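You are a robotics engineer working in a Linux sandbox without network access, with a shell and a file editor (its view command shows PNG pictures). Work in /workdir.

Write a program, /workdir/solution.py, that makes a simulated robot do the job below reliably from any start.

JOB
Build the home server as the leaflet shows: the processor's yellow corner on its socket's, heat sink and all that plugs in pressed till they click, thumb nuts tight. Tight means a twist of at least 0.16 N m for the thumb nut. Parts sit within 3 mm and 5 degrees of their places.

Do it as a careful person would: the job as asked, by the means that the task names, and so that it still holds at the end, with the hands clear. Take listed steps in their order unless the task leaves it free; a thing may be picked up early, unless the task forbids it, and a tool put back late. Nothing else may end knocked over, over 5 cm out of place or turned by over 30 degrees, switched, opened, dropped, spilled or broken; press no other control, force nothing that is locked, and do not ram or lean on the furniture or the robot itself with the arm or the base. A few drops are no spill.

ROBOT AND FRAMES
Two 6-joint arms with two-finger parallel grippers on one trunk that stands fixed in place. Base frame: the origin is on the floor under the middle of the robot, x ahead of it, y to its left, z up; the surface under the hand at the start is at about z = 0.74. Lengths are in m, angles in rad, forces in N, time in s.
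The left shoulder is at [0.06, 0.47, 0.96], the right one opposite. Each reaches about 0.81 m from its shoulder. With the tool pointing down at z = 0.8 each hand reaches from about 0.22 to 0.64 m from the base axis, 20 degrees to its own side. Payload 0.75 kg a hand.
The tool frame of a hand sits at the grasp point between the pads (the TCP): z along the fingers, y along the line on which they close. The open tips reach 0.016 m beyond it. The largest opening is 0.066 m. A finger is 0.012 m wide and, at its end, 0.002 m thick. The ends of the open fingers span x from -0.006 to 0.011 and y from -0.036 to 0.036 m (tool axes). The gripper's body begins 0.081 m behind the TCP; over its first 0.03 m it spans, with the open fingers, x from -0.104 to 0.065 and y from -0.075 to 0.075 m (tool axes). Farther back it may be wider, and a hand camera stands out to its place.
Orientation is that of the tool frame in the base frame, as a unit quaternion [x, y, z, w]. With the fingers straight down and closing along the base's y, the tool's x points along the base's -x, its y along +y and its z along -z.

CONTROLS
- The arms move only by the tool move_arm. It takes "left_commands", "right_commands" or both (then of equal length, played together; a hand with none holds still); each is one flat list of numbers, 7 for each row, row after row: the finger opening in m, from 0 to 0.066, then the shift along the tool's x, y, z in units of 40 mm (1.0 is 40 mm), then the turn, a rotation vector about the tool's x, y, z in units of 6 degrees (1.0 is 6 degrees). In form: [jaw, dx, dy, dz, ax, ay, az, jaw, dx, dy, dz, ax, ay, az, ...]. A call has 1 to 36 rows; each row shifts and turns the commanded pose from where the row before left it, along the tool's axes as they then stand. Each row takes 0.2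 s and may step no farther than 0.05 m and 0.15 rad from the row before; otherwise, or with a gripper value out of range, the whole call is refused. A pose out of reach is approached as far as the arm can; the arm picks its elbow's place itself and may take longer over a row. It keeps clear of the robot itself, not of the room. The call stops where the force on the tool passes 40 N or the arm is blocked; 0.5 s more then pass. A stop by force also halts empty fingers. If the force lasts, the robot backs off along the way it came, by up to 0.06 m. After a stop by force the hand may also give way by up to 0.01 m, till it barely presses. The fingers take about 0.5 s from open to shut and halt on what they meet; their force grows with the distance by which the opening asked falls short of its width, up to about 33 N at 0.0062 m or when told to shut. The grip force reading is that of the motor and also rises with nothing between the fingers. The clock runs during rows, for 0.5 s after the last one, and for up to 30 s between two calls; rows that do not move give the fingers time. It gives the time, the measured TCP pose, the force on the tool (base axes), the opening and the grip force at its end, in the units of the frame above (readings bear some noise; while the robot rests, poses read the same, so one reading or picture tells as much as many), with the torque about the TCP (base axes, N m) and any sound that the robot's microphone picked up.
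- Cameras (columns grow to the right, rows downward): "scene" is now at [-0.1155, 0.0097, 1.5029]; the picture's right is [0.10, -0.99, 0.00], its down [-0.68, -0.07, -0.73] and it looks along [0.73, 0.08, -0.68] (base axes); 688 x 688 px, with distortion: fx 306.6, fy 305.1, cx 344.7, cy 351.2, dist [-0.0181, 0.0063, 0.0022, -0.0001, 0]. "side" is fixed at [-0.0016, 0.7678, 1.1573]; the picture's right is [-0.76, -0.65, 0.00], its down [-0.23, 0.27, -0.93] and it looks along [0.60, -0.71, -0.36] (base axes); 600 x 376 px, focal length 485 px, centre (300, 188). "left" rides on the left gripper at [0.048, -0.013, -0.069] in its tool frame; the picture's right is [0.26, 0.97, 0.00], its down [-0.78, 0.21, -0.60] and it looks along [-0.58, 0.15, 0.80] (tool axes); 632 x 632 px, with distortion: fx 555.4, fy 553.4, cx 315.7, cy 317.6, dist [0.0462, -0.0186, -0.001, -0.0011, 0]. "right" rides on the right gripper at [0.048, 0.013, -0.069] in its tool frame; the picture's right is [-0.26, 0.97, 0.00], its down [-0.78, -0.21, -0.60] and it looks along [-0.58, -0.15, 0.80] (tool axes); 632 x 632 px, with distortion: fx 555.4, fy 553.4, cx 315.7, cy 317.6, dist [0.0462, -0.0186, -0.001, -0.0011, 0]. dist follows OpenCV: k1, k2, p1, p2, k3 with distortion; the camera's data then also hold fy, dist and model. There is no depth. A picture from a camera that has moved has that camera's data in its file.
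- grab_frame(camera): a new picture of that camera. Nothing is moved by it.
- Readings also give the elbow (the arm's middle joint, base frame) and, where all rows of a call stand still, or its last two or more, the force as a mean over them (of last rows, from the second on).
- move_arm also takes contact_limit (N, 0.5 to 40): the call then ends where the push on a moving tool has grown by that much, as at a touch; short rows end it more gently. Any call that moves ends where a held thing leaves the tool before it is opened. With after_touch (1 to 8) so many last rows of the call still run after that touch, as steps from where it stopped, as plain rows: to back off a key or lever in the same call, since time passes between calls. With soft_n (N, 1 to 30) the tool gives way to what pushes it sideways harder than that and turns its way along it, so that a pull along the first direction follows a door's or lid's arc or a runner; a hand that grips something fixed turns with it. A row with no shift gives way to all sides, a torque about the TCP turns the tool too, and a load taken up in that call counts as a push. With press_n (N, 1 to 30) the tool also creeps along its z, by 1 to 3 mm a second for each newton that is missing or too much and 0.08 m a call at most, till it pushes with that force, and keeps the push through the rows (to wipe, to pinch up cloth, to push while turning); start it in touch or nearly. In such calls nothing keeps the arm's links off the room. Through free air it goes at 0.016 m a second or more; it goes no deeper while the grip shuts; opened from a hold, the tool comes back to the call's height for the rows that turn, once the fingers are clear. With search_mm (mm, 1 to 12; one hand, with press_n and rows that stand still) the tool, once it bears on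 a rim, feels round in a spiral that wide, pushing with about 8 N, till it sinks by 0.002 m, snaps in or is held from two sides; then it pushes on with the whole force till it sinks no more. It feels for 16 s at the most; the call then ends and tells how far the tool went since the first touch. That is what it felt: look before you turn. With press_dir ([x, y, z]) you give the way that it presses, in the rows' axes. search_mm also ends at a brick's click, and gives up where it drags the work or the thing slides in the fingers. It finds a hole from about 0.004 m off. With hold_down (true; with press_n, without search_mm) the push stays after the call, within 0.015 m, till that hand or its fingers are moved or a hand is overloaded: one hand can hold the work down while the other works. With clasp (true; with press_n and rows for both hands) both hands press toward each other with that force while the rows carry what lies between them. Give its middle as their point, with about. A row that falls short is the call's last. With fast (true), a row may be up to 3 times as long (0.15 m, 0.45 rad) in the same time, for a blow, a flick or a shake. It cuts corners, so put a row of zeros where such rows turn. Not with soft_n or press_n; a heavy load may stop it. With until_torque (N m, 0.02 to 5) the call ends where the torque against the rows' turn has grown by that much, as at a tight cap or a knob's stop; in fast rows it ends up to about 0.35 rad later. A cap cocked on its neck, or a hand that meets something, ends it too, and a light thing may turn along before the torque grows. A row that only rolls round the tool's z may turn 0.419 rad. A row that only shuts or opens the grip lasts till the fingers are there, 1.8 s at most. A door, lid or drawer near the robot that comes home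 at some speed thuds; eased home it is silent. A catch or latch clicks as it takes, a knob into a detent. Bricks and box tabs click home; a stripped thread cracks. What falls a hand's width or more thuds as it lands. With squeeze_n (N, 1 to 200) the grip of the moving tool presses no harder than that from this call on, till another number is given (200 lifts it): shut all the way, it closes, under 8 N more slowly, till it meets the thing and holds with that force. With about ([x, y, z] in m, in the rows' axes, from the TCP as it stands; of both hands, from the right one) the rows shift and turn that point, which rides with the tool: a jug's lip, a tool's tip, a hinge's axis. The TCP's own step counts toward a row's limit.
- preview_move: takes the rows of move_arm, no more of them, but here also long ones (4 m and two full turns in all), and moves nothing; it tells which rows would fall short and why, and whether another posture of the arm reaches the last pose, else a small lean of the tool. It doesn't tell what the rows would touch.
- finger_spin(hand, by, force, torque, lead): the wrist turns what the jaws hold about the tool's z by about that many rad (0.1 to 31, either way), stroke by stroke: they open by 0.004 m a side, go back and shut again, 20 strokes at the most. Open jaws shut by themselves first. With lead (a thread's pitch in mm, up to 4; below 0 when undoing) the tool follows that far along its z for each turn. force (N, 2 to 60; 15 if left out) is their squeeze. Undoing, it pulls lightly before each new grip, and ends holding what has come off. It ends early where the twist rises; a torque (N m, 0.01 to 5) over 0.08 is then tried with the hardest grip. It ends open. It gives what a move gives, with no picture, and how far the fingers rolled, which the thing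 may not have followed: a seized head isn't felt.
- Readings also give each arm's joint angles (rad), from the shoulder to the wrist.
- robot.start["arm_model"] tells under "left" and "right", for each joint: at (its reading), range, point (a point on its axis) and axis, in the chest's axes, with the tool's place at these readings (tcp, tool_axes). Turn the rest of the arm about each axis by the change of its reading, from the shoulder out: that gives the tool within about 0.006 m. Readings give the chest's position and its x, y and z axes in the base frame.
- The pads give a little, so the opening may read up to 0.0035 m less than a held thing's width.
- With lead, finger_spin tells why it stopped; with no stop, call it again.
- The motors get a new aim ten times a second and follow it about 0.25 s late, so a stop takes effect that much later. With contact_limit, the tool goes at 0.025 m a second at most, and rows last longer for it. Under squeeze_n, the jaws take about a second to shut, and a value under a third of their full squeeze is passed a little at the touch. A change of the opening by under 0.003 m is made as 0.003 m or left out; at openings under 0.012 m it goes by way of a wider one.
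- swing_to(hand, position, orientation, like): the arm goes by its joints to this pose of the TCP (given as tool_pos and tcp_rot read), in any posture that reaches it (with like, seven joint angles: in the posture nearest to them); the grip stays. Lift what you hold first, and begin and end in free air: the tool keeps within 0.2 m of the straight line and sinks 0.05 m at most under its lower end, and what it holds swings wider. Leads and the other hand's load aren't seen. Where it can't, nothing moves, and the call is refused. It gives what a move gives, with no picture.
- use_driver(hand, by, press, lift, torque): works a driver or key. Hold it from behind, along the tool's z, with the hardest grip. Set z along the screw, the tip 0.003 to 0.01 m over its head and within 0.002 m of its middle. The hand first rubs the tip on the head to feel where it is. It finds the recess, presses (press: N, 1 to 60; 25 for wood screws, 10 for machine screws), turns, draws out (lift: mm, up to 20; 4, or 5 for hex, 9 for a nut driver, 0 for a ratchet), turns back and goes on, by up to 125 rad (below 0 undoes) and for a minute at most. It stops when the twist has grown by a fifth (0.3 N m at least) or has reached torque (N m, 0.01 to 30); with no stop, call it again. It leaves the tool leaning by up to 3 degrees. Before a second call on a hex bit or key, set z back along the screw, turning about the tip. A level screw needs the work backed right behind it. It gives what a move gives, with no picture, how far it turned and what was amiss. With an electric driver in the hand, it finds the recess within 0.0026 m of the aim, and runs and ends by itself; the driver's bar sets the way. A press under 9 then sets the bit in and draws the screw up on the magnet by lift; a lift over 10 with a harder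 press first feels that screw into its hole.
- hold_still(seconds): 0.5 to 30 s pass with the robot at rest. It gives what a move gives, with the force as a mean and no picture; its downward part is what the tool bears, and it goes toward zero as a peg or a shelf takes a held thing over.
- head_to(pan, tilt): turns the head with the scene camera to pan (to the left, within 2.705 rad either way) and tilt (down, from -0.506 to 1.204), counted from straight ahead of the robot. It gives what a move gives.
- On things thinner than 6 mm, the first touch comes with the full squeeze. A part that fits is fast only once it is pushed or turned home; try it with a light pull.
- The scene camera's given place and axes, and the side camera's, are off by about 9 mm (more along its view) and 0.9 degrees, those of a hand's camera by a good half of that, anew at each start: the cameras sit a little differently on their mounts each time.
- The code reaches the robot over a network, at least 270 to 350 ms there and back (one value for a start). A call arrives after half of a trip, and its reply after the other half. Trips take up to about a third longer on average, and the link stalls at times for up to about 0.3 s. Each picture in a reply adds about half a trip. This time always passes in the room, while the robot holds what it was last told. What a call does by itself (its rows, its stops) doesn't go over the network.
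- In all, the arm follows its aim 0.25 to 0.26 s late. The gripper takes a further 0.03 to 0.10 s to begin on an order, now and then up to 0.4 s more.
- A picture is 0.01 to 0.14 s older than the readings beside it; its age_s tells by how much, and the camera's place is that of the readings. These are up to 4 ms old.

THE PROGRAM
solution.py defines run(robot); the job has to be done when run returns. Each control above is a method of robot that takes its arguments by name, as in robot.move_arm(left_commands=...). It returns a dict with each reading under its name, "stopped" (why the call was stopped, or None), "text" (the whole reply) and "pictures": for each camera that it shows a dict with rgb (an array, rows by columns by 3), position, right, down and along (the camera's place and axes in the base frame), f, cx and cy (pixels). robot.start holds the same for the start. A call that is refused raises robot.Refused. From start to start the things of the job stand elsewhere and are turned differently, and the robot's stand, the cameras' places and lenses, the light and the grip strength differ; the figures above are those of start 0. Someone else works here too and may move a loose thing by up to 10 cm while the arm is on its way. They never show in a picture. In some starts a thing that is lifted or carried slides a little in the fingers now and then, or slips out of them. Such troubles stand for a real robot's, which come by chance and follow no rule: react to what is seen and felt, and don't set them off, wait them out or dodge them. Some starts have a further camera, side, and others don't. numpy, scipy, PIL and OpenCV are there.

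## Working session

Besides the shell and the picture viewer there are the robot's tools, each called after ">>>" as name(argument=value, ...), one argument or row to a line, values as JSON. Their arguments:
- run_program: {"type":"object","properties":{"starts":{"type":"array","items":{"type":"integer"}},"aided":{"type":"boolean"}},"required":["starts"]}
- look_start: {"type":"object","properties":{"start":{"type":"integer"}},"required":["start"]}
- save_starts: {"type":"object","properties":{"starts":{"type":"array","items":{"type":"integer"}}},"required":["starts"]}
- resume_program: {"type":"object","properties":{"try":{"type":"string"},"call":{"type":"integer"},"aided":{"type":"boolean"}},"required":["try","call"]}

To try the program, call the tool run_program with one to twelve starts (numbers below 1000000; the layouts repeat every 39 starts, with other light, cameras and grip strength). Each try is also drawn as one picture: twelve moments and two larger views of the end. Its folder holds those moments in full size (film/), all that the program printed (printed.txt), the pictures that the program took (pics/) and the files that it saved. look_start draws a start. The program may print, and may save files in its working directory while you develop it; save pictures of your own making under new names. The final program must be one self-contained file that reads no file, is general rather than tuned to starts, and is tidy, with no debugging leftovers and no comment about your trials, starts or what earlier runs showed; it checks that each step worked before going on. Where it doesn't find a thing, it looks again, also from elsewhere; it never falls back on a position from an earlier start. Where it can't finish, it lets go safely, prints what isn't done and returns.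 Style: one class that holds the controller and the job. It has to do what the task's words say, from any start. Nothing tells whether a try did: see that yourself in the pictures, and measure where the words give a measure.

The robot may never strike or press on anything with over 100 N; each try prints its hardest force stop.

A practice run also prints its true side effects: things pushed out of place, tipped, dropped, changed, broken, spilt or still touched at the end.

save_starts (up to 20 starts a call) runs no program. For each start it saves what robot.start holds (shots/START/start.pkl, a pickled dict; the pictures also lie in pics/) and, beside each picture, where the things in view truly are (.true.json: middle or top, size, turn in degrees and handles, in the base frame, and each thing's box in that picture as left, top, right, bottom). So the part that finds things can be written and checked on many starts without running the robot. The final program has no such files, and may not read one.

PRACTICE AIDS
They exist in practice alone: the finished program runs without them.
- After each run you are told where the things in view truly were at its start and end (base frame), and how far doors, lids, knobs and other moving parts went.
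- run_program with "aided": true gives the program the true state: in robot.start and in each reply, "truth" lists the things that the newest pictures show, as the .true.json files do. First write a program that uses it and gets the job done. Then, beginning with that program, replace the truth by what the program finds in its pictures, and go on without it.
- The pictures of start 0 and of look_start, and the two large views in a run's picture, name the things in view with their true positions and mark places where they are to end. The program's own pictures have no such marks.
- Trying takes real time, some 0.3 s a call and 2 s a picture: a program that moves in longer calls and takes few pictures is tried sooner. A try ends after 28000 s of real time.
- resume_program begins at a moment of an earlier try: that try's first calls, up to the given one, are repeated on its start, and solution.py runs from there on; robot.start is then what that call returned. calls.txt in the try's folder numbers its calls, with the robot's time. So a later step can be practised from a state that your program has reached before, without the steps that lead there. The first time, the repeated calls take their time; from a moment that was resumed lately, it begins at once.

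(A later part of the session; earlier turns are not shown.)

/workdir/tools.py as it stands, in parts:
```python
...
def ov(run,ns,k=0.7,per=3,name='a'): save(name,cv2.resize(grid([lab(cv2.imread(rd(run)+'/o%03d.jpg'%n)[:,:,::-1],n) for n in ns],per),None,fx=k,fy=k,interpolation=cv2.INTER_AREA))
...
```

```bash
cd /workdir && cat src/70_job.py
```

```text
    # ------------------------------------------------------------ the thumb nuts

    def roll(self, side, opening, angle, step=0.41, **options):
        """Sets the fingers, then rolls the tool about its own axis to an angle, counted clockwise from mid-range."""
        way = np.sign(self.chain[side]["axis"][5] @ self.chain[side]["tool"][:3, 2])
        self.jaw[side] = opening
        by = angle - way * self.aim[side][5]
        count = int(abs(by) / step) + 1
        rows = [opening, 0, 0, 0, 0, 0, 0] + [opening, 0, 0, 0, 0, 0, by / count / (6 * DEG)] * count
        reply = self.call("move_arm", **{f"{side}_commands": rows}, **options)
        self.aim[side] = self.angles[side] if reply["stopped"] else np.r_[self.aim[side][:5], way * angle]
        self.asked[side] = np.r_[self.asked[side][:5], self.angles[side][5]]
        return reply

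    def centre_on(self, side, name, aside=0.0012):
        """Puts the open fingers evenly round a nut on its post, which then lies aside of the tool's axis."""
        axes = rot("z", yaw_of(self.where(side) @ frame(axes=DOWN))) @ DOWN
        goal = frame(self.goal_of(name)[:3, 3] + 0.0215 * UP, axes) @ frame((-aside, 0, 0))
        self.settle(side, goal, within=1.3 * MM, lean=3 * DEG)
        if self.trend[side][LIFTING].any():
            # With their commands still leading, shoulder and elbow would creep on while the wrist rolls.
            self.trend[side] = np.where(LIFTING, 0, self.trend[side])
            at_rest = self.angles[side] + self.sag[side] + self.strain(side, PINCH, -UP)
            self.play({side: [np.where(LIFTING, at_rest, self.aim[side])]}, step=0.02, still=0)

    def twist_of(self, side, name, angle):
        """The torque that a nut bears: what a short turn takes with it in the fingers, less what it takes without."""
        self.set_jaw(side, NUT_OPENING)
        self.see(self.look(other(side)), "chassis", [spread_of((1.5, 1.5, 0, 0, 0, 0.5))], 0.33)
        self.centre_on(side, name)
        self.roll(side, NUT_OPENING, angle - 0.2)
        self.centre_on(side, name, PINCH[0])
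        idle = self.roll(side, NUT_OPENING, angle, 0.08)[f"{side}_moment"][2]
        torque = self.roll(side, 0, angle + 0.34, 0.08)[f"{side}_moment"][2] - idle
        if self.gap[side] < 0.018:
            raise Trouble(f"the {name} is not on its post")
        return torque

    def tighten(self, side, name, twists):
        """Gives a nut that has stopped a few short, hard turns; tells by the twists so far whether it is tight."""
        for angle in (-0.34, -0.17, 0.0):
            twists.append(self.twist_of(side, name, angle))
            if twists[-1] > 1.35 * TIGHT or sum(torque > TIGHT for torque in twists) > 1:
                return True
            if max(twists) < TIGHT / 2:
                break
        return False

    def stroke(self, side, name, step, lean):
        """Turns a nut by one stroke, leaning (N) on it; tells whether it stopped or the fingers rolled off it."""
        self.roll(side, NUT_OPENING, -2.8)
        self.centre_on(side, name)
        load = self.strain(side, PINCH, -lean * UP)
        if lean:
            self.jaw[side] = 0
            self.play({side: [self.aim[side] + load]}, still=0)
        if self.roll(side, 0, 2.8, step, until_torque=0.15)["stopped"] or self.gap[side] < 0.0215:
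            return True
        if lean:
            self.jaw[side] = NUT_OPENING
            self.play({side: [self.aim[side] - load]}, still=0)
        return False

    def screw_down(self, side, name):
        """Turns a nut down its post till it is tight; before its thread has taken, it must not be lifted at all."""
        brisk, twists = min(4, self.rise_of(name) / MM - 1.5), []
        if self.where(side)[2, 2] > -np.cos(5 * DEG):
            self.set_jaw(side, NUT_OPENING)
            self.centre_on(side, name)
        for k in range(13):
            if self.stroke(side, name, 0.41 if k < brisk else 0.17, 5 * (k < 2)) and self.tighten(side, name, twists):
                self.set_jaw(side, NUT_OPENING)
                self.believe(name, self.bound[name][1], spread_of((0.4, 0.4, 2, 0.5, 0.5, 1)), "chassis")
                return
        raise Trouble(f"the {name} does not get tight")

    def serve(self, name):
        """Gets a nut upright and within reach of the hand that fits it, if need be by way of lying on its rim."""
        for _ in range(5):
            side, toppled = self.hand_at(name, self.where(name)[:3, 3]), self.where(name)[2, 2] < 0.9
            if side == hand_for(name) and not toppled:
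                return
            support, upright = self.rest_for(name)
            place = max((upright, upright @ nut_lying(90, 90))[:1 + toppled],
                        key=lambda place: min(self.choose_grip(side, name, self.where(support) @ place)[0], -1.5))
            self.park(other(side))
            self.fetch(side, name, support, place)
            self.set_down(side, name)
            if toppled:
                self.track_down(name)
        raise Trouble(f"the {name} cannot be stood upright")

    # ------------------------------------------------------------ the job

    def fit(self, name):
        """Takes a part from wherever it is to its seat and makes it fast."""
        side, kind = hand_for(name), kind_of(name)
        if kind == "nut" and not self.held[side]:
            self.serve(name)
        if kind in REACH:
            self.park(other(side))
        else:
            self.watch(other(side), name)
        if not self.held[side]:
            self.fetch(side, name, "chassis", spot(PARTS[name]["seat"]))
        if not self.entered(name):
            self.heard = ""
            self.carry_over(side, name)
            self.enter(side, name)
        elif kind in REACH:
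            self.watch(other(side), name)
        if kind == "tube":
            self.run_down(side, name)
        elif kind == "cover":
            self.bed_down(side, name)
        elif kind in PLUGS:
            self.press_home(side, name)
        tool = self.where(side)
        self.aim_aside(name, 0)
        self.let_go(side, name)
        if kind == "nut":
            self.screw_down(side, name)
        self.lift(side, 0.042, start=None if kind == "nut" else tool)
        seated = self.sits(side if kind == "processor" else other(side), name)
        if kind in PLUGS and not self.has_clicked():
            raise Trouble(f"the {name} has not clicked")
        if not (seated or self.has_clicked() or self.sits(side, name)):
            raise Trouble(f"the {name} does not sit in its place")
        self.believe(name, spot(PARTS[name]["seat"]), spread_of((0.4, 0.4, 0.2, 0.2, 0.2, 0.4)), "chassis")
        self.fitted.add(name)
        self.nested.update({name} - {"clear cover"})

    def lose(self, side):
        """Notes that a part has left the fingers; it is expected on whatever was under it."""
        name, self.held[side] = self.held[side], None
        part, support = PARTS[name], self.support_at(self.where(name)[:3, 3])
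        pose, doubt = inv(self.where(support)) @ self.where(name), (2, 2, 2.5, 1, 1, 2)
        if support != "chassis":
            at_home = support == part["on"] and norm((pose - spot(part["home"]))[:2, 3]) < 0.01
            place = lying(*pose[:2, 3], yaw_of(pose), part["home"][2] * MM if at_home else 0.003)
        elif norm((pose - spot(part["seat"]))[:2, 3]) < 0.005:
            place = spot(part["seat"])
        else:
            place = lying(*pose[:2, 3], yaw_of(pose), 0.13 if "clear cover" in self.fitted else 0.02)
            doubt = (6, 6, 7, 6, 6, 5)
        self.believe(name, place, spread_of(doubt), support)

    def withdraw(self, side):
        """Takes a hand up and away from whatever it touches."""
        self.relax(side)
        name = self.held[side]
        if name and not self.still_holds(side):
            self.lose(side)
        elif name and self.entered(name):
            self.let_go(side, name)
        if not self.held[side] and self.jaw[side] == 0:
            self.set_jaw(side, self.gap[side] + 0.012)
        if self.where(side)[2, 3] < TABLE_Z + 0.22:
            if self.held[side]:
                self.lift(side, 0.05)
            else:
                self.back_off(side)

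    def regroup(self, name):
        """Gets the hands free after a mishap and finds the chassis and a part anew."""
        for side in SIDES:
            self.withdraw(side)
        for side in SIDES:
            self.park(side)
        self.locate(self.look("scene"), "chassis", 0.3)
        self.find("right" if self.held["left"] else "left", "chassis")
        self.confirmed = {"chassis"}
        if name and name not in self.held.values():
            before = self.where(name)
            self.track_down(name)
            if norm(apart(self.where(name), before)[:2]) < 0.005:
                self.confirmed.add(name)

    def persist(self, step, name=None):
        """Does a step of the job; after a mishap it looks again and takes the step up from there."""
        self.confirmed, self.misses = set(), 0
        for attempt in range(9):
            try:
                if attempt:
                    self.regroup(name)
                return step()
            except (Trouble, self.robot.Refused) as trouble:
                print(f"Trouble: {trouble}")
        raise Trouble(f"the {name} could not be fitted" if name else "the trays could not be put back")

    def install(self, names):
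        """Fits the first of these parts, with the chassis stood within reach for it."""
        for side, load in self.held.items():
            if load and not (self.bound_for_seat(load) and (self.entered(load) or self.suit_goal(side, load))):
                self.put_by(side, load)
        if not any(self.held.values()):
            self.stage(names)
            self.make_way(names[0])
        self.fit(names[0])

    def give_up(self):
        """Lays down whatever the hands hold and takes them clear."""
        busy = list(SIDES)
        for side in SIDES * 3:
            try:
                if side in busy:
                    self.withdraw(side)
                    if self.held[side]:
                        self.put_by(side, self.held[side])
                    self.park(side)
                    busy.remove(side)
            except (Trouble, self.robot.Refused) as trouble:
                print(f"The {side} hand is not yet clear: {trouble}")

    def build(self):
        names = [name for name in PARTS if name not in self.fitted]
        try:
            self.survey()
            while names:
                self.persist(lambda: self.install(names), names[0])
                names.pop(0)
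            self.persist(self.tidy_up)
            for side in SIDES:
                self.park(side)
            print("The server is built.")
        except (Trouble, self.robot.Refused) as trouble:
            self.give_up()
            print(f"Stopped: {trouble}. Not done: {', '.join(names) or 'tidying up'}.")


def run(robot):
    ServerBuilder(robot).build()
```

```bash
cd /workdir && sed -n 1,285p src/50_class.py
```

```text
# ---------------------------------------------------------------- the controller and the job

STIFFNESS = np.array([43.0, 265.0, 227.0, 78.0, 37.0, 10.4])
SAG = np.array([0.0, -0.012, -0.006, 0.0, -0.008, 0.0])
SLACK = np.array([0.008, 0.022, 0.016, 0.004, 0.0, 0.008])
STICKY = np.array([True] * 3 + [False] * 3)
LIFTING = np.array([False, True, True, False, False, False])
FICKLE = np.array([0.002, 0.004, 0.004])
STEADY = np.array([0.0006, 0.0008, 0.001, 0.002, 0.002, 0.002])
OPEN, NUT_OPENING = 0.066, 0.037
PINCH = np.array([0.003, 0, 0.008])
TIGHT = 0.21
PLUGS = ("heat sink", "card", "stick")
REACH = {"tube": 0.738, "cover": 0.66, "nut": 0.572}
PLAINLY = {"cover": 0.55, "tube": 0.4, "nut": 0.4, "heat sink": 0.4, "processor": 0.4}


class Trouble(Exception):
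    """A step did not work out."""


class ServerBuilder:
    """Keeps a joint estimate of the arms' errors and of all the things' poses, and does the job by it."""

    def __init__(self, robot):
        self.robot = robot
        start = robot.start
        self.chain = {side: chain_of(start["arm_model"][side], np.array(start["chest position"])) for side in SIDES}
        self.angles, self.gap, self.force = {}, {}, {}
        self.note(start)
        self.trend = {side: np.zeros(6) for side in SIDES}
        self.slack = {side: SLACK.copy() for side in SIDES}
        self.sag = {side: SAG.copy() for side in SIDES}
        self.asked = dict(self.angles)
        self.aim = {side: self.angles[side] + SAG for side in SIDES}
        self.jaw = {side: OPEN for side in SIDES}
        self.held = {side: None for side in SIDES}
        self.mounts = {side: [inv(self.tool_read(side)) @ camera_pose(start["pictures"][side])] for side in SIDES}
        names = [f"{side} {what}" for side in SIDES for what in ("joints", "play", "camera")]
        names += ["scene camera", *SHAPES]
        self.index = {name: slice(6 * k, 6 * k + 6) for k, name in enumerate(names)}
        self.cov = np.zeros((6 * len(names), 6 * len(names)))
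        self.value, self.parent = {}, {}
        for side in SIDES:
            self.believe(f"{side} joints", np.zeros(6), np.eye(6) * (1.8 * DEG) ** 2)
            self.believe(f"{side} play", np.zeros(6), np.eye(6) * 0.0006 ** 2)
            self.believe(f"{side} camera", self.mounts[side][0], spread_of((5, 5, 5, 0.6, 0.6, 0.6)), side)
        self.nested, self.fitted, self.confirmed = set(), set(), set()
        self.cache, self.bound, self.home = {}, {}, {}
        self.stand = skin(STAND, 15)
        self.table_edge = None
        self.heard, self.misses = "", 0

    # ------------------------------------------------------------ what is known

    def believe(self, name, value, doubt, parent=None):
        """Starts anew on one entry of the estimate."""
        at = self.index[name]
        self.value[name], self.parent[name] = value, parent
        self.cov[at, :] = self.cov[:, at] = 0
        self.cov[at, at] = doubt

    def loosen(self, name, doubt):
        self.cov[self.index[name], self.index[name]] += doubt

    def true_angles(self, side):
        return self.angles[side] + self.value[f"{side} joints"] + self.value[f"{side} play"]

    def tool_read(self, side):
        return forward(self.chain[side], self.angles[side])

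    def where(self, name):
        """The pose of a hand, a camera or a thing in the base frame."""
        if name is None:
            return np.eye(4)
        if name in SIDES:
            return forward(self.chain[name], self.true_angles(name))
        return self.where(self.parent[name]) @ self.value[name]

    def rates(self, name):
        """How that pose twists, in its own frame, with the estimate's errors."""
        rates = np.zeros((6, len(self.cov)))
        if name in SIDES:
            own = np.kron(np.eye(2), self.where(name)[:3, :3].T) @ jacobian(self.chain[name], self.true_angles(name))
            rates[:, self.index[f"{name} joints"]] = rates[:, self.index[f"{name} play"]] = own
        elif name is not None:
            rates = adjoint(inv(self.value[name])) @ self.rates(self.parent[name])
            rates[:, self.index[name]] += np.eye(6)
        return rates

    def relative(self, name, base):
        pose = inv(self.where(base)) @ self.where(name)
        return pose, self.rates(name) - adjoint(inv(pose)) @ self.rates(base)

    def support_at(self, place):
        """The chassis for a place over it, or else the tray on that side."""
        if (np.abs(carry(inv(self.where("chassis")), place)[:2]) < (0.115, 0.095)).all():
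            return "chassis"
        return TRAYS[int(place[1] < self.where("chassis")[1, 3])]

    def things(self):
        return [name for name in SHAPES if name in self.value]

    def model(self, name):
        """A thing's edge model, with the parts that sit in their places on it."""
        riders = tuple((part, part in self.fitted) for part in PARTS
                       if part in self.nested and self.parent[part] == name)
        if (name, riders) not in self.cache:
            blocks = list(SHAPES[name])
            for part, fitted in riders:
                blocks += moved(SHAPES[part], PARTS[part]["seat" if fitted else "home"])
            self.cache[name, riders] = solid(blocks, 1.2 if name in PARTS else 2.5)
        return self.cache[name, riders]

    def obstacles(self, ignore=()):
        """Points on all the things that stand about."""
        clouds = [self.stand]
        for name in self.things():
            if name not in ignore and self.parent[name] not in SIDES:
                if name not in self.cache:
                    self.cache[name] = skin(SHAPES[name])
                clouds.append(carry(self.where(name), self.cache[name]))
        return np.concatenate(clouds)

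    # ------------------------------------------------------------ looking

    def look(self, camera):
        pic = dict(self.robot.grab_frame(camera=camera)["pictures"][camera])
        pic["camera"] = f"{camera} camera"
        if camera == "scene":
            if pic["camera"] in self.value:
                self.believe(pic["camera"], self.value[pic["camera"]], spread_of((2, 2, 3, 0.15, 0.15, 0.15)))
            else:
                self.believe(pic["camera"], camera_pose(pic), spread_of((7, 7, 12, 0.8, 0.8, 0.8)))
            return pic
        self.mounts[camera].append(inv(self.tool_read(camera)) @ camera_pose(pic))
        first = self.mounts[camera][0]
        mount = first @ twist(np.median([untwist(inv(first) @ later) for later in self.mounts[camera]], 0))
        self.angles[camera] = self.refined(camera, (camera_pose(pic) @ inv(mount))[:3, 3])
        blur = self.cov[self.index[pic["camera"]], self.index[pic["camera"]]][:3, :3].trace() ** 0.5
        size = 2 * int(7 + 3 * blur / MM) + 1
        pic["hidden"] = cv2.dilate(finger_mask(pic, self.value[pic["camera"]], self.gap[camera]),
                                   cv2.getStructuringElement(cv2.MORPH_ELLIPSE, (size, size)))
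        return pic

    def surroundings(self, pic, name):
        """The models of all else that may hide a thing or stand behind it, with their poses in the camera."""
        camera = inv(self.where(pic["camera"]))
        others = [(self.model(thing), camera @ self.where(thing)) for thing in self.things()
                  if thing not in (name, "clear cover") and thing not in self.nested]
        if name in self.nested:
            self.nested.remove(name)
            others = self.surroundings(pic, name)
            self.nested.add(name)
            return others
        return others + [(solid(hand_blocks(side, self.gap[side])), camera @ self.where(side))
                         for side in SIDES if pic["camera"] != f"{side} camera"]

    def match(self, pic, name, extra=0.0):
        """Fits a thing's model to a picture, starting from the estimate; extra widens the search."""
        pose, rates = self.relative(name, pic["camera"])
        doubt = rates @ self.cov @ rates.T + spread_of((0.12, 0.12, 0.12, 0.04, 0.04, 0.04)) + extra
        found = seek(pic, self.model(name), pose, doubt, self.surroundings(pic, name))
        return {**found, "name": name, "extra": extra, "doubt": doubt, "rates": rates,
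                "move": untwist(inv(pose) @ found["pose"])}

    def accept(self, found):
        """Takes a fit into the estimate."""
        self.loosen(found["name"], found["extra"])
        belief = np.linalg.inv(found["doubt"])
        gain = self.cov @ found["rates"].T @ belief
        left = np.linalg.inv(belief + found["info"])
        self.cov -= gain @ (found["doubt"] - left) @ gain.T
        self.cov = (self.cov + self.cov.T) / 2
        step = gain @ found["move"]
        for name, value in self.value.items():
            part = step[self.index[name]]
            self.value[name] = value @ twist(part) if value.ndim == 2 else value + part

    def see(self, pic, name, widths=(0.0,), least=0.4, enough=0.6):
        """Looks for a thing near where it is thought to be, ever more widely; gives the share of it found, or 0."""
        best = None
        for extra in widths:
            found = self.match(pic, name, extra)
            needed = least if best is None else best["share"] + 0.06 + 4 * norm((found["move"] - best["move"])[:3])
            if found["count"] >= 9 and found["share"] >= needed:
                best = found
                if found["share"] >= enough:
                    break
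        if best is None:
            return 0.0
        self.accept(best)
        return best["share"]

    def adopt(self, pic, name, guesses, least, judge=lambda found: found["share"]):
        """Tries guesses at a thing's pose, each with a doubt (base axes) and a handicap, and takes the best fit."""
        before = self.value.get(name), self.parent[name], self.cov.copy()
        taken = [self.where(twin)[:2, 3] for twin in self.things() if twin != name and kind_of(twin) == kind_of(name)]
        points, boxes = self.obstacles(ignore=(name,)), bounds(SHAPES[name])
        best = {"worth": least}
        for guess, doubt, handicap in guesses:
            free = name not in PARTS or room_around(boxes, raised(guess, 0.003), points) > -0.003
            if free and all(norm(guess[:2, 3] - place) > 0.012 for place in taken):
                parent = self.support_at(guess[:3, 3]) if name in PARTS else None
                start = inv(self.where(parent)) @ guess, doubt_in(frame(axes=guess[:3, :3]), doubt), parent
                self.believe(name, *start)
                found = self.match(pic, name)
                if found["count"] >= 12 and judge(found) - handicap >= best["worth"]:
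                    best = {**found, "worth": judge(found) - handicap, "start": start}
        if "start" not in best:
            self.value[name], self.parent[name], self.cov = before
            if before[0] is None:
                del self.value[name]
            return False
        self.believe(name, *best["start"])
        wide = doubt_in(frame(axes=self.where(name)[:3, :3]), spread_of((40, 40, 0, 0, 0, 15)))
        self.accept({**best, "extra": wide, "doubt": best["doubt"] + wide})
        self.nested.discard(name)
        return True

    def hunt(self, pic, name, around, radius, least=0.4, swing=np.pi):
        """Searches a picture for a thing that stands within radius of a pose, turned by up to swing either way."""
        poses, step = scan(pic, self.model(name), inv(self.where(pic["camera"])), around, radius,
                           min(swing, np.pi / len(turns_of(name))))
        # The cover lies flat on its rails or, less likely, aslant on the tray's rim.
        stances = [(3, 1, 0) if name in PARTS else (1, 0.05, 0)]
        stances = [(1, 0.3, 0), (5, 4, 0.08)] if name == "clear cover" else stances
        return self.adopt(pic, name, [(pose, spread_of((step / MM / 2, step / MM / 2, height, lean, lean, 2)), handicap)
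                                      for pose in poses for height, lean, handicap in stances], least)

    def hunt_nut(self, pic, name):
        """Searches a picture's brassy patches for a nut, any way up, on the cover or down beside the chassis."""
        def judge(found):
            return (found["share"] + likeness(pic, mask, carry(found["pose"], points))) / 2

        mask, points, camera = brass_mask(pic), skin(SHAPES[name], 3), self.where(pic["camera"])
        _, _, stats, middles = cv2.connectedComponentsWithStats(mask)
        lines = sight_lines(pic, middles)[(stats[:, 4] > 250) & (stats[:, 2:4].max(1) < 130)]
        guesses = []
        for line, floor in itertools.product(lines @ camera[:3, :3].T, self.where("chassis")[2, 3] + [0.002, 0.13]):
            place = camera[:3, 3] + line * (floor + 0.01 - camera[2, 3]) / min(line[2], -0.1)
            if (self.support_at(place) == "chassis") == (floor > TABLE_Z + 0.1) and place[0] < 0.68:
                guesses += [(shifted(nut_lying(heading, tilt), place - 0.01 * UP),
                             spread_of((2.5, 2.5, 2, lean, lean, 10)), lean / 200)
                            for tilt, lean in ((0, 1), (60, 9), (90, 1), (120, 9), (180, 1))
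                            for heading in range(0, 360, 30 if tilt % 180 else 360)]
        return self.adopt(pic, name, guesses, 0.68, judge)

    def mark_agrees(self, pic):
        """Whether the processor's yellow corner shows where the estimate has it; if not, the estimate is turned."""
        name, turns = "processor", [frame(axes=rot("z", k * np.pi / 2)) for k in range(4)]
        pose = self.relative(name, pic["camera"])[0]
        uv = pixels(pic, np.array([[carry(pose @ turn, YELLOW_CORNER) for turn in turns]])).astype(np.float32)
        yellow = cv2.remap(smooth(pic, 1.5), uv, None, cv2.INTER_LINEAR)[0] @ (0.5, 0.5, -1)
        if yellow.argmax():
            self.believe(name, self.value[name] @ turns[yellow.argmax()], spread_of([1] * 6), self.parent[name])
            self.nested.discard(name)
        return yellow[0] - yellow[1:].max() > 20

    def locate(self, pic, name, least=0.4):
        """Looks for a thing where it was and, if it is not plainly there, wherever it may have been pushed to."""
        plain = 0.38 if name == "chassis" and "clear cover" in self.fitted else 0.5
        share = self.see(pic, name, [spread_of((s, s, 0, 0, 0, s / 3)) for s in (0.5, 4)], least, plain)
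        if share > plain:
            return True
        return self.hunt(pic, name, self.where(name), 0.11, max(share + 0.12, plain - 0.05), 30 * DEG) or share > 0

    # ------------------------------------------------------------ moving

    def refined(self, side, place):
        """The joint readings, which are coarse, mended to agree with the tool's place as read."""
        rates = jacobian(self.chain[side], self.angles[side])[:3]
        miss = place - self.tool_read(side)[:3, 3]
        return self.angles[side] + rates.T @ np.linalg.solve(rates @ rates.T + 0.04 ** 2 * np.eye(3), miss)

    def note(self, reply):
        for side in SIDES:
            self.angles[side] = np.array(reply[f"{side}_joint angles"])[JOINTS]
            self.angles[side] = self.refined(side, np.array(reply[f"{side}_tool_pos"]))
            self.gap[side] = reply[f"{side}_finger_gap"]
            self.force[side] = np.array(reply[f"{side}_force"])

    def call(self, control, **arguments):
        before = dict(self.angles)
        reply = getattr(self.robot, control)(**arguments)
```

```bash
cd /workdir && cat devtail.py && cat e14.py && cat t61.py && cat tools.py && cat pr.sh w.sh && ls runs | tail -30
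```

```text
import pickle, time, sys, traceback
sys.path.insert(0,'/workdir')
np.set_printoptions(suppress=True,precision=1,linewidth=200)
def mm(v): return np.array2string(np.asarray(v)/UNITS[:len(v)],precision=1,floatmode='fixed').replace('\n','')
LOG=open('dev.txt','w',buffering=1)
_print=print
def print(*a,**k):
    _print(*a,file=LOG)
    if k.get('loud',True): _print(*a)
class Spy:
    def __init__(s,r): s.r=r; s.start=r.start; s.Refused=r.Refused; s.n=0; s.truth=r.start.get('truth'); s.log=[]; s.t=0; s.spent={}
    def __getattr__(s,k):
        f=getattr(s.r,k)
        def g(**a):
            s.n+=1; t0=time.time(); r=f(**a); s.spent[k]=s.spent.get(k,0)+time.time()-t0
            if r.get('truth'): s.truth=r['truth']
            if 't' in r: s.t=r['t']
            s.last={x:y for x,y in r.items() if x not in('pictures','truth')}
            s.log.append((k,a,s.last))
            if r.get('stopped'): print('   !call',s.n,k,r['stopped'][:130],loud='torque' not in r['stopped'])
            if r.get('heard'): print('   !heard',s.n,str(r['heard'])[:100],loud='snap' not in str(r['heard']))
            return r
        return g
class Dev(ServerBuilder):
    keep=True; quiet=False
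    def __init__(s,robot):
        s.np=0; s.t0=time.time(); s.pic=None
        if 'RESUME' in globals() and robot.start['t']>1:
            s.robot=Spy(robot); st,n,s.robot.start=pickle.load(open(RESUME,'rb')); s.__dict__.update(st); s.robot.n=n; s.cache={}; s.note(robot.start)
        else: super().__init__(Spy(robot))
    def mark(s,tag=''):
        pickle.dump((s.state(),s.robot.n,{k:v for k,v in s.robot.start.items() if k!='pictures'}),open('c%03d.pkl'%s.robot.n,'wb')); s.say('MARK',tag)
    def say(s,*a,loud=False): print('[%d t%.0f r%.0f]'%(s.robot.n,s.robot.t,time.time()-s.t0),*a,loud=loud)
    def state(s): return {k:v for k,v in s.__dict__.items() if k not in('robot','cache','pic','t0','stand_')}
    def look(s,camera):
        pic=super().look(camera); s.np+=1; pic['n']=s.np
        pic['show']=(255*(pic['rgb']/255.)**0.65).astype(np.uint8)
        if s.keep:
            st=s.state(); st['cov']=st['cov'].astype(np.float32); st.pop('stand')
            pickle.dump(({**{k:v for k,v in pic.items() if k not in('show','rgb','hidden')},'jpg':cv2.imencode('.jpg',pic['rgb'],[1,97])[1],'hid':cv2.imencode('.png',pic['hidden'])[1] if 'hidden' in pic else None},st,s.robot.truth),open('p%03d.pkl'%s.np,'wb'))
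        cv2.imwrite('o%03d.jpg'%s.np,pic['show'][:,:,::-1],[1,80])
        return pic
    def match(s,pic,name,extra=0.0):
        f=super().match(pic,name,extra)
        if not s.quiet: s.say(' pic',pic['n'],pic['camera'][:5],name,'share %.2f count %d'%(f['share'],f['count']),'move',mm(f['move']))
        return f
    def accept(s,f):
        super().accept(f); pic=s.pic
        if 'edges' in f:
            for (u,v),h in zip(pixels(pic,carry(f['pose'],f['edges']['points'])),f['hit']): cv2.circle(pic['show'],(int(u*16),int(v*16)),12,(0,255,255) if h>0.4 else (255,0,0),-1,cv2.LINE_AA,4)
            cv2.imwrite('o%03d.jpg'%pic['n'],pic['show'][:,:,::-1],[1,80])
    def see(s,pic,*a,**k): s.pic=pic; return super().see(pic,*a,**k)
    def hunt(s,pic,name,*a,**k):
        s.pic=pic; old=s.where(name) if name in s.value else None; r=super().hunt(pic,name,*a,**k)
        s.say('HUNT',pic['n'],name,r,mm(apart(s.where(name),old)) if r and old is not None else '',loud=bool(r and old is not None and norm(apart(s.where(name),old)[:2])>0.012)); return r
    def hunt_nut(s,pic,name):
        s.pic=pic; s.quiet=True; r=super().hunt_nut(pic,name); s.quiet=False; W=s.where(name)
        s.say('NUT',pic['n'],name,r,s.parent[name],mm(W[:3,3]),'tilt %.0f head %.0f'%(np.arccos(np.clip(W[2,2],-1,1))/DEG,np.arctan2(W[1,2],W[0,2])/DEG)); return r
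    def settle(s,side,goal,*a,**k):
        n=s.robot.n; e=apart(goal,s.where(side)); r=super().settle(side,goal,*a,**k)
        s.say(' settle',s.robot.n-n,mm(e),'->',mm(apart(goal,s.where(side))))
        return r
    def bear(s,side,pose,point,force,**k):
        r=super().bear(side,pose,point,force,**k); force=force[0]
        s.say(' bear',np.asarray(force),'F',np.array(r.get(side+'_mean force')),s.rel(s.held[side]) if s.held[side] else mm(apart(s.where(side),pose)),'gap %.1f'%(s.gap[side]*1e3))
        return r
    def route(s,*a):
        r=super().route(*a)
        if r[0]>0.2: s.say(' TRAVEL risk %.2f'%r[0])
        return r
    def strain(s,side,point,force):
        if point is PINCH: s.say('  haul',side,'pull',force[:2],'F',s.force[side],'gap %.1f'%(s.gap[side]*1e3),'at',mm(carry(s.where(side),PINCH)))
        return super().strain(side,point,force)
    def choose_holds(s,sides,name,path,o):
        c,g=super().choose_holds(sides,name,path,o); s.say('HOLD',name,c,'of',len(path),*['%s %s tilt %.0f'%(x,mm(T[:3,3]),np.arccos(-T[2,2])/DEG) for x,T in g.items()],'goal',mm(path[-1][:2,3]),'%.1f'%(yaw_of(path[-1])/DEG)); return c,g
    def choose_grip(s,side,name,place):
        r=super().choose_grip(side,name,place); s.say('GRIP',side,name,'merit %.2f'%r[0],mm(r[1][:3,3]),'tilt %.0f'%(np.arccos(-r[1][2,2])/DEG),'take %.0f put %.0f'%tuple(np.arccos(np.clip(-(T@r[1])[2,2],-1,1))/DEG for T in (s.where(name),r[3]))); return r
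    def shove(s,name,*goal):
        s.mark('shove '+name); super().shove(name,*goal); s.pos(name)
    def install(s,names):
        s.mark('install '+names[0]); super().install(names); s.tr(names[0])
    def tidy_up(s): s.mark('tidy'); super().tidy_up()
    def regroup(s,name): s.say('REGROUP',name,loud=True); s.mark('regroup'); super().regroup(name)
    def survey(s):
        if not s.home: super().survey()
        s.say('edge %.3f'%s.table_edge); s.pos('chassis','parts tray','cover tray','clear cover'); s.calib()
    def sits(s,camera,name):
        r=super().sits(camera,name); s.say('SITS',name,r,s.rel(name)); return r
    def screw_down(s,side,name): s.mark('screw '+name); super().screw_down(side,name)
    def roll(s,side,opening,angle,*a,**k):
        r=super().roll(side,opening,angle,*a,**k)
        s.say(' roll jaw %.0f to %.2f q6 %.3f Mz %.2f gap %.1f'%(opening*1e3,angle,s.angles[side][5],r[side+'_moment'][2],s.gap[side]*1e3),'stop' if r['stopped'] else ''); return r
    def twist_of(s,side,name,a):
        r=super().twist_of(side,name,a); s.say('TWIST %.2f'%r,name); return r
    def pos(s,*names):
        for n in names: T=s.where(n); s.say('POS',n,mm(T[:3,3]),'yaw %.1f tilt %.1f'%(yaw_of(T)/DEG,np.arccos(min(T[2,2],1))/DEG))
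    def calib(s):
        for side in SIDES:
            sd=np.sqrt(np.diag(s.cov)); s.say(side,'joints',s.value[side+' joints']/DEG,'sd',np.round(sd[s.index[side+' joints']]/DEG,2).tolist(),'eye',mm(s.value[side+' camera'][:3,3]))
    def rel(s,name): return mm(untwist(inv(s.goal_of(name))@s.where(name)))
    def tr(s,name):
        T=s.robot.truth or []; ch=[t for t in T if t['name']=='server chassis']
        for t in T:
            if t['name'] in name and ch: s.say('   truth',t['name'],t['yaw'],t['tilt'],'in chassis',mm(carry(inv(lying(*ch[0]['centre'][:2],ch[0]['yaw']*DEG)),t['centre'])))
    def end(s): pickle.dump(s.robot.log,open('log.pkl','wb')); s.say('end',{k:int(v) for k,v in s.robot.spent.items()},'cpu %.0f'%time.process_time(),loud=True)
def run(robot):
    print(time.ctime(),loud=False); d=Dev(robot)
    try: experiment(d)
    except Exception: print(traceback.format_exc())
    d.end()
DROPPED=set(); RNG=np.random.default_rng(int(time.time()*1000)%100000)
class Dev(Dev):
    def fetch(s,side,name,support,place):
        super().fetch(side,name,support,place)
        if kind_of(name)=='nut' and name not in DROPPED and side=='left':
            DROPPED.add(name); tool=s.where(side)
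            for _ in range(20):
                h,t=RNG.uniform(0.02,0.09),RNG.uniform(-50,50)*DEG
                goal=raised(tool,h)@frame(axes=rot('y',t))
                if s.merit(side,[goal],s.clearance(side,s.obstacles()))>1: s.travel(side,goal); break
            s.set_jaw(side,0.04); s.set_jaw(side,0)
            raise Trouble('dropped on purpose %.0f %.0f'%(h*1e3,t/DEG))
def experiment(d): d.build()
from tools import *
import re,sys,time
import core
from core import *
def test(run,n,name,show=True):
    d,pic,T=restore(run,n); log=[]
    m=d.match; mask=brass_mask(pic); P=skin(SHAPES[name],3)
    def match(p,nm,extra=0.0):
        g=d.where(nm); f=m(p,nm,extra); W=d.where(p['camera'])@f['pose']; L=likeness(p,mask,carry(f['pose'],P)); log.append(((f['share']+L)/2,f['count'],W,f,L)); return f
    sup=d.parent[name]; d.locate(pic,sup,0.3) if sup not in SIDES else None
    d.match=match; t=time.time(); r=d.hunt_nut(pic,name); t=time.time()-t
    log=[l for l in log if l[1]>=12]; log.sort(key=lambda l:-l[0]); out=[]; seen=[]
    for s,c,W,f,L in log:
        if all(W[:3,2]@V[:3,2]<0.9 or norm(W[:3,3]-V[:3,3])>0.02 for V in seen):
            seen.append(W); out.append((s,c,W,f,L))
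    print(run,n,r,'%.0fs'%t,' | '.join('%.2f L%.2f t%.0f h%.0f (%.0f %.0f %.0f)'%(s,L,np.arccos(np.clip(W[2,2],-1,1))/DEG,np.arctan2(W[1,2],W[0,2])/DEG,*carry(W,(0,0,0.0091))*1e3) for s,c,W,f,L in out[:3]),flush=True)
    return [lab(around(pic,f,size=200),'%d %.2f'%(n,s)) for s,c,W,f,L in out[:2]]
def job(a): return test(*a)
if __name__=='__main__':
    import multiprocessing as mp
    J=[(run,n,name+' thumb nut') for run,ns,name in (((45,234),(162,163,164),'far right'),((45,250),(195,196,197),'near right'),((45,242),(143,144),'far right'),((45,245),(142,144),'far right'),((42,212),(177,178,179),'near left'),((40,156),(146,147,148),'far right')) for n in ns]
    ims=sum(mp.Pool(2).map(job,J),[])
    save('a',grid(ims,6))
import numpy as np, cv2, json, pickle, glob, os
def load(png):
    p=json.load(open(png[:-4]+'.json'))
    p['rgb']=cv2.imread(png)[:,:,::-1].copy()
    return p
def camT(p):
    Rm=np.c_[p['right'],p['down'],p['along']]
    u,_,vt=np.linalg.svd(Rm)
    T=np.eye(4); T[:3,:3]=u@vt; T[:3,3]=p['position']; return T
def proj(p,P,T=None):
    T=camT(p) if T is None else T
    Q=(np.asarray(P,float)-T[:3,3])@T[:3,:3]
    x=Q[...,0]/Q[...,2]; y=Q[...,1]/Q[...,2]
    k1,k2,p1,p2,k3=p.get('dist',[0]*5)
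    r2=x*x+y*y; s=1+r2*(k1+r2*(k2+r2*k3))
    xd=x*s+2*p1*x*y+p2*(r2+2*x*x); yd=y*s+p1*(r2+2*y*y)+2*p2*x*y
    return np.stack([p['f']*xd+p['cx'],p.get('fy',p['f'])*yd+p['cy']],-1)
def rays(p,uv):
    K=np.array([[p['f'],0,p['cx']],[0,p.get('fy',p['f']),p['cy']],[0,0,1]])
    n=cv2.undistortPoints(np.asarray(uv,float).reshape(-1,1,2),K,np.array(p.get('dist',[0]*5),float)).reshape(-1,2)
    return np.c_[n,np.ones(len(n))]
def onplane(p,uv,z,T=None):
    T=camT(p) if T is None else T
    d=rays(p,uv)@T[:3,:3].T
    return T[:3,3]+d*((z-T[2,3])/d[:,2])[:,None]
def top(p,z,x0,x1,y0,y1,res,T=None):
    xs=np.arange(x1,x0,-res); ys=np.arange(y1,y0,-res)
    X,Y=np.meshgrid(xs,ys,indexing='ij')
    uv=proj(p,np.stack([X,Y,np.full_like(X,z)],-1),T).astype(np.float32)
    return cv2.remap(p['rgb'],uv[...,0],uv[...,1],cv2.INTER_CUBIC)
def save(name,rgb): cv2.imwrite('/workdir/v/'+name+'.png',np.ascontiguousarray(rgb[:,:,::-1]))
def grid(ims,n):
    h=max(i.shape[0] for i in ims); w=max(i.shape[1] for i in ims)
    ims=[np.pad(i,((0,h-i.shape[0]),(0,w-i.shape[1]),(0,0))) for i in ims]
    while len(ims)%n: ims.append(np.zeros_like(ims[0]))
    return np.vstack([np.hstack(ims[i:i+n]) for i in range(0,len(ims),n)])
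def rd(run): return glob.glob('/workdir/runs/%03d_start%s'%(run if isinstance(run,tuple) else (run,'*')))[0]
def ov(run,ns,k=0.7,per=3,name='a'): save(name,cv2.resize(grid([lab(cv2.imread(rd(run)+'/o%03d.jpg'%n)[:,:,::-1],n) for n in ns],per),None,fx=k,fy=k,interpolation=cv2.INTER_AREA))
def pk(run,n):
    pic,st,T=pickle.load(open(rd(run)+f'/p{n:03d}.pkl','rb'))
    if 'jpg' in pic:
        import core
        pic['rgb']=cv2.imdecode(pic['jpg'],1); st['cov']=st['cov'].astype(float); st['stand']=core.skin(core.STAND,15)
        if pic['hid'] is not None: pic['hidden']=cv2.imdecode(pic['hid'],0)
    return pic,st,T
def lab(im,t):
    im=im.copy(); cv2.putText(im,str(t),(5,22),0,0.7,(255,255,0),2); return im
def bright(im,g=0.7): return (255*(im/255.)**g).astype(np.uint8)
def crop(im,x,y,w,h,k,g=0.5):
    c=cv2.resize(bright(im[y:y+h,x:x+w],g),None,fx=k,fy=k,interpolation=cv2.INTER_CUBIC)
    for u in range((x+19)//20*20,x+w,20): cv2.putText(c,str(u),(int((u-x+.5)*k),10),0,0.35,(255,255,0)); cv2.line(c,(int((u-x+.5)*k),0),(int((u-x+.5)*k),14),(255,255,0))
    for v in range((y+19)//20*20,y+h,20): cv2.putText(c,str(v),(0,int((v-y+.5)*k)),0,0.35,(255,255,0)); cv2.line(c,(0,int((v-y+.5)*k)),(14,int((v-y+.5)*k)),(255,255,0))
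    return c
def plan(p,T,z,x0,x1,y0,y1,res=0.25,g=0.6,step=10):
    """view of plane z (mm, body frame; T = camera in body) with a mm grid"""
    xs=np.arange(x0,x1,res); ys=np.arange(y1,y0,-res)
    X,Y=np.meshgrid(xs,ys)
    uv=proj(p,np.stack([X,Y,np.full_like(X,z)],-1)/1000,T).astype(np.float32)
    im=bright(cv2.remap(p['rgb'],uv[...,0],uv[...,1],cv2.INTER_CUBIC),g)
    for x in range(int(np.ceil(x0/step))*step,int(x1),step):
        u=int(round((x-x0)/res)); cv2.putText(im,str(x),(u-8,10),0,0.33,(255,255,0))
        for y in range(int(np.ceil(y0/step))*step,int(y1),step):
            v=int(round((y1-y)/res)); cv2.drawMarker(im,(u,v),(255,0,0),0,3)
    for y in range(int(np.ceil(y0/step))*step,int(y1),step): cv2.putText(im,str(y),(0,int(round((y1-y)/res))+3),0,0.33,(255,255,0))
    return im
def restore(run,n):
    import core
    pic,st,T=pk(run,n); d=core.ServerBuilder.__new__(core.ServerBuilder); d.__dict__.update(st); d.cache={}
    return d,pic,T
def scatter(sets,title='',w=520,h=380):
    im=np.full((h,w,3),255,np.uint8); X=np.concatenate([s[0] for s in sets]); Y=np.concatenate([s[1] for s in sets])
    x0,x1,y0,y1=X.min(),X.max()+1e-9,Y.min(),Y.max()+1e-9
    px=lambda x:int(45+(x-x0)/(x1-x0)*(w-60)); py=lambda y:int(h-25-(y-y0)/(y1-y0)*(h-50))
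    for v in np.linspace(x0,x1,6): cv2.line(im,(px(v),0),(px(v),h),(220,)*3); cv2.putText(im,'%.3g'%v,(px(v)-15,h-8),0,0.4,(0,0,0))
    for v in np.linspace(y0,y1,6): cv2.line(im,(0,py(v)),(w,py(v)),(220,)*3); cv2.putText(im,'%.3g'%v,(2,py(v)),0,0.4,(0,0,0))
    for xs,ys,c in sets:
        for x,y in zip(xs,ys): cv2.circle(im,(px(x),py(y)),3,c,-1)
    cv2.putText(im,title,(w//2,15),0,0.5,(0,0,0)); return im
def overlay(p,f,g=0.6,k=1):
    import core
    im=cv2.resize(bright(p['rgb'],g),None,fx=k,fy=k,interpolation=cv2.INTER_CUBIC)
    if 'edges' in f:
        for (u,v),h in zip((core.pixels(p,core.carry(f['pose'],f['edges']['points']))+0.5)*k-0.5,f['hit']): cv2.circle(im,(int(u*16),int(v*16)),14,(0,255,255) if h>0.4 else (255,0,0),-1,cv2.LINE_AA,4)
    return im
def around(p,f,k=2,g=0.6,m=20,size=None):
    import core
    uv=core.pixels(p,core.carry(f['pose'],f['edges']['points'])); a=np.maximum(uv.min(0)-m,0).astype(int); b=(uv.max(0)+m).astype(int)
    if size: k=size/(b-a).max()
    return overlay(p,f,g,k)[int(a[1]*k):int(b[1]*k),int(a[0]*k):int(b[0]*k)]
def wire(p,blocks,pose,k=4,g=0.6,m=15,size=None,color=(0,255,255)):
    import core, itertools
    segs=[]
    for b in blocks:
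        if b['round']:
            c=(b['low']+b['high'])/2; r=(b['high']-b['low'])[0]/2; a=np.linspace(0,2*np.pi,25)
            for z in (b['low'][2],b['high'][2]): segs.append(np.c_[c[0]+r*np.cos(a),c[1]+r*np.sin(a),np.full(25,z)])
        else:
            C=np.array(list(itertools.product(*zip(b['low'],b['high']))))
            segs+=[np.linspace(C[i],C[j],5) for i in range(8) for j in range(i) if bin(i^j).count('1')==1]
    U=[core.pixels(p,core.carry(pose,s/1000)) for s in segs]; A=np.concatenate(U); h,w=p['rgb'].shape[:2]
    a=np.clip(A.min(0)-m,0,[w-40,h-40]).astype(int); b=np.clip(A.max(0)+m,a+30,[w,h]).astype(int)
    if size: k=size/(b-a).max()
    im=cv2.resize(bright(p['rgb'][a[1]:b[1],a[0]:b[0]],g),None,fx=k,fy=k,interpolation=cv2.INTER_CUBIC); raw=im.copy()
    for u in U: cv2.polylines(im,[(((u-a+0.5)*k-0.5)*16).astype(np.int32)],False,color,1,cv2.LINE_AA,4)
    return im,raw
#!/bin/bash
# pr.sh RUN START [from-pattern] [exclude-pattern]
d=/workdir/runs/$(printf %03d $1)_start$2; f=$d/dev.txt; [ -f $f ] || f=$d/printed.txt
sed -n "/${3:-.}/,\$p" $f | grep -Ev "${4:-zzzz}" | sed 's/ sd \[[^]]*\]//; s/  */ /g; s/\[ /[/g; s/ t[0-9]* r[0-9]*\]/]/; s/ share//; s/ count / /' | cut -c1-150
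#!/bin/bash
# w.sh RUN START a b [exclude]
./pr.sh $1 $2 . "${5:-zzzz}" | awk -v a=$3 -v b=$4 '{ if (match($0,/^\[[0-9]+\]/)) { n=substr($0,2,RLENGTH-2)+0; if (n>b) exit; f=(n>=a) } if (f) print }' | cut -c1-140
043_start251
043_start255
043_start261
043_start262
044_start5
044_start8
045_start234
045_start235
045_start236
045_start237
045_start238
045_start239
045_start240
045_start241
045_start242
045_start245
045_start248
045_start250
046_start156
046_start212
046_start233
046_start234
046_start236
046_start237
046_start240
046_start242
046_start245
046_start247
046_start250
046_start261
```

```bash
cd /workdir && ./pr.sh 46 234 . "pic |settle|bear|haul|roll|truth|POS|HOLD" | tail -60 | cut -c1-140 | head -45
```

```text
[1049] NUT 209 far left thumb nut False chassis [320.3 -10.2 879.2] tilt 90 head 3
[1051] NUT 210 far left thumb nut False chassis [319.8 -10.0 879.2] tilt 90 head 3
[1053] NUT 211 far left thumb nut False chassis [320.1 -10.3 879.2] tilt 90 head 2
Trouble: the far left thumb nut is not to be found
[1053] REGROUP far left thumb nut
[1053] MARK regroup
[1059] HUNT 213 chassis False 
[1061] NUT 214 far left thumb nut False chassis [320.4 -10.5 879.2] tilt 90 head 3
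[1063] NUT 215 far left thumb nut True chassis [318.1 -7.0 879.8] tilt 90 head 1
[1065] NUT 216 far left thumb nut False chassis [318.3 -7.5 879.9] tilt 90 head 1
[1067] NUT 217 far left thumb nut False chassis [318.3 -7.3 879.9] tilt 90 head 1
[1069] NUT 218 far left thumb nut False chassis [318.5 -7.5 879.9] tilt 90 head 1
Trouble: the far left thumb nut is not to be found
[1069] REGROUP far left thumb nut
[1069] MARK regroup
[1075] HUNT 220 chassis False 
[1077] NUT 221 far left thumb nut False chassis [318.7 -7.9 879.9] tilt 90 head 1
[1079] NUT 222 far left thumb nut True chassis [319.9 -9.7 879.2] tilt 90 head 2
[1081] NUT 223 far left thumb nut False chassis [320.4 -10.0 879.2] tilt 90 head 2
[1083] NUT 224 far left thumb nut False chassis [319.9 -9.8 879.2] tilt 90 head 2
[1085] NUT 225 far left thumb nut False chassis [320.2 -10.0 879.2] tilt 90 head 2
Trouble: the far left thumb nut is not to be found
[1085] REGROUP far left thumb nut
[1085] MARK regroup
[1091] HUNT 227 chassis False 
[1093] NUT 228 far left thumb nut False chassis [320.5 -10.4 879.2] tilt 90 head 2
[1095] NUT 229 far left thumb nut True chassis [318.6 -6.7 880.0] tilt 90 head 1
[1097] NUT 230 far left thumb nut False chassis [318.8 -7.0 880.0] tilt 90 head 1
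[1099] NUT 231 far left thumb nut False chassis [318.6 -7.0 880.0] tilt 90 head 2
[1101] NUT 232 far left thumb nut False chassis [318.9 -7.3 880.0] tilt 90 head 1
Trouble: the far left thumb nut is not to be found
[1101] REGROUP far left thumb nut
[1101] MARK regroup
[1107] HUNT 234 chassis False 
[1109] NUT 235 far left thumb nut False chassis [318.6 -7.4 880.0] tilt 90 head 2
[1111] NUT 236 far left thumb nut True chassis [318.4 -7.2 879.9] tilt 90 head 1
[1113] NUT 237 far left thumb nut False chassis [318.8 -7.3 879.9] tilt 90 head 1
[1115] NUT 238 far left thumb nut False chassis [318.5 -7.4 879.9] tilt 90 head 1
[1117] NUT 239 far left thumb nut False chassis [318.6 -7.6 879.9] tilt 90 head 1
Trouble: the far left thumb nut is not to be found
[1117] REGROUP far left thumb nut
[1117] MARK regroup
[1123] HUNT 241 chassis False 
[1125] NUT 242 far left thumb nut False chassis [318.8 -7.6 879.9] tilt 90 head 1
[1127] NUT 243 far left thumb nut True chassis [316.9 -3.9 881.0] tilt 90 head -1
```

```bash
cd /workdir && python3 -c "
from tools import *
ov((46,234),[199,200,201,202,203,204],0.65,3)"
```

```text
(no output)
```

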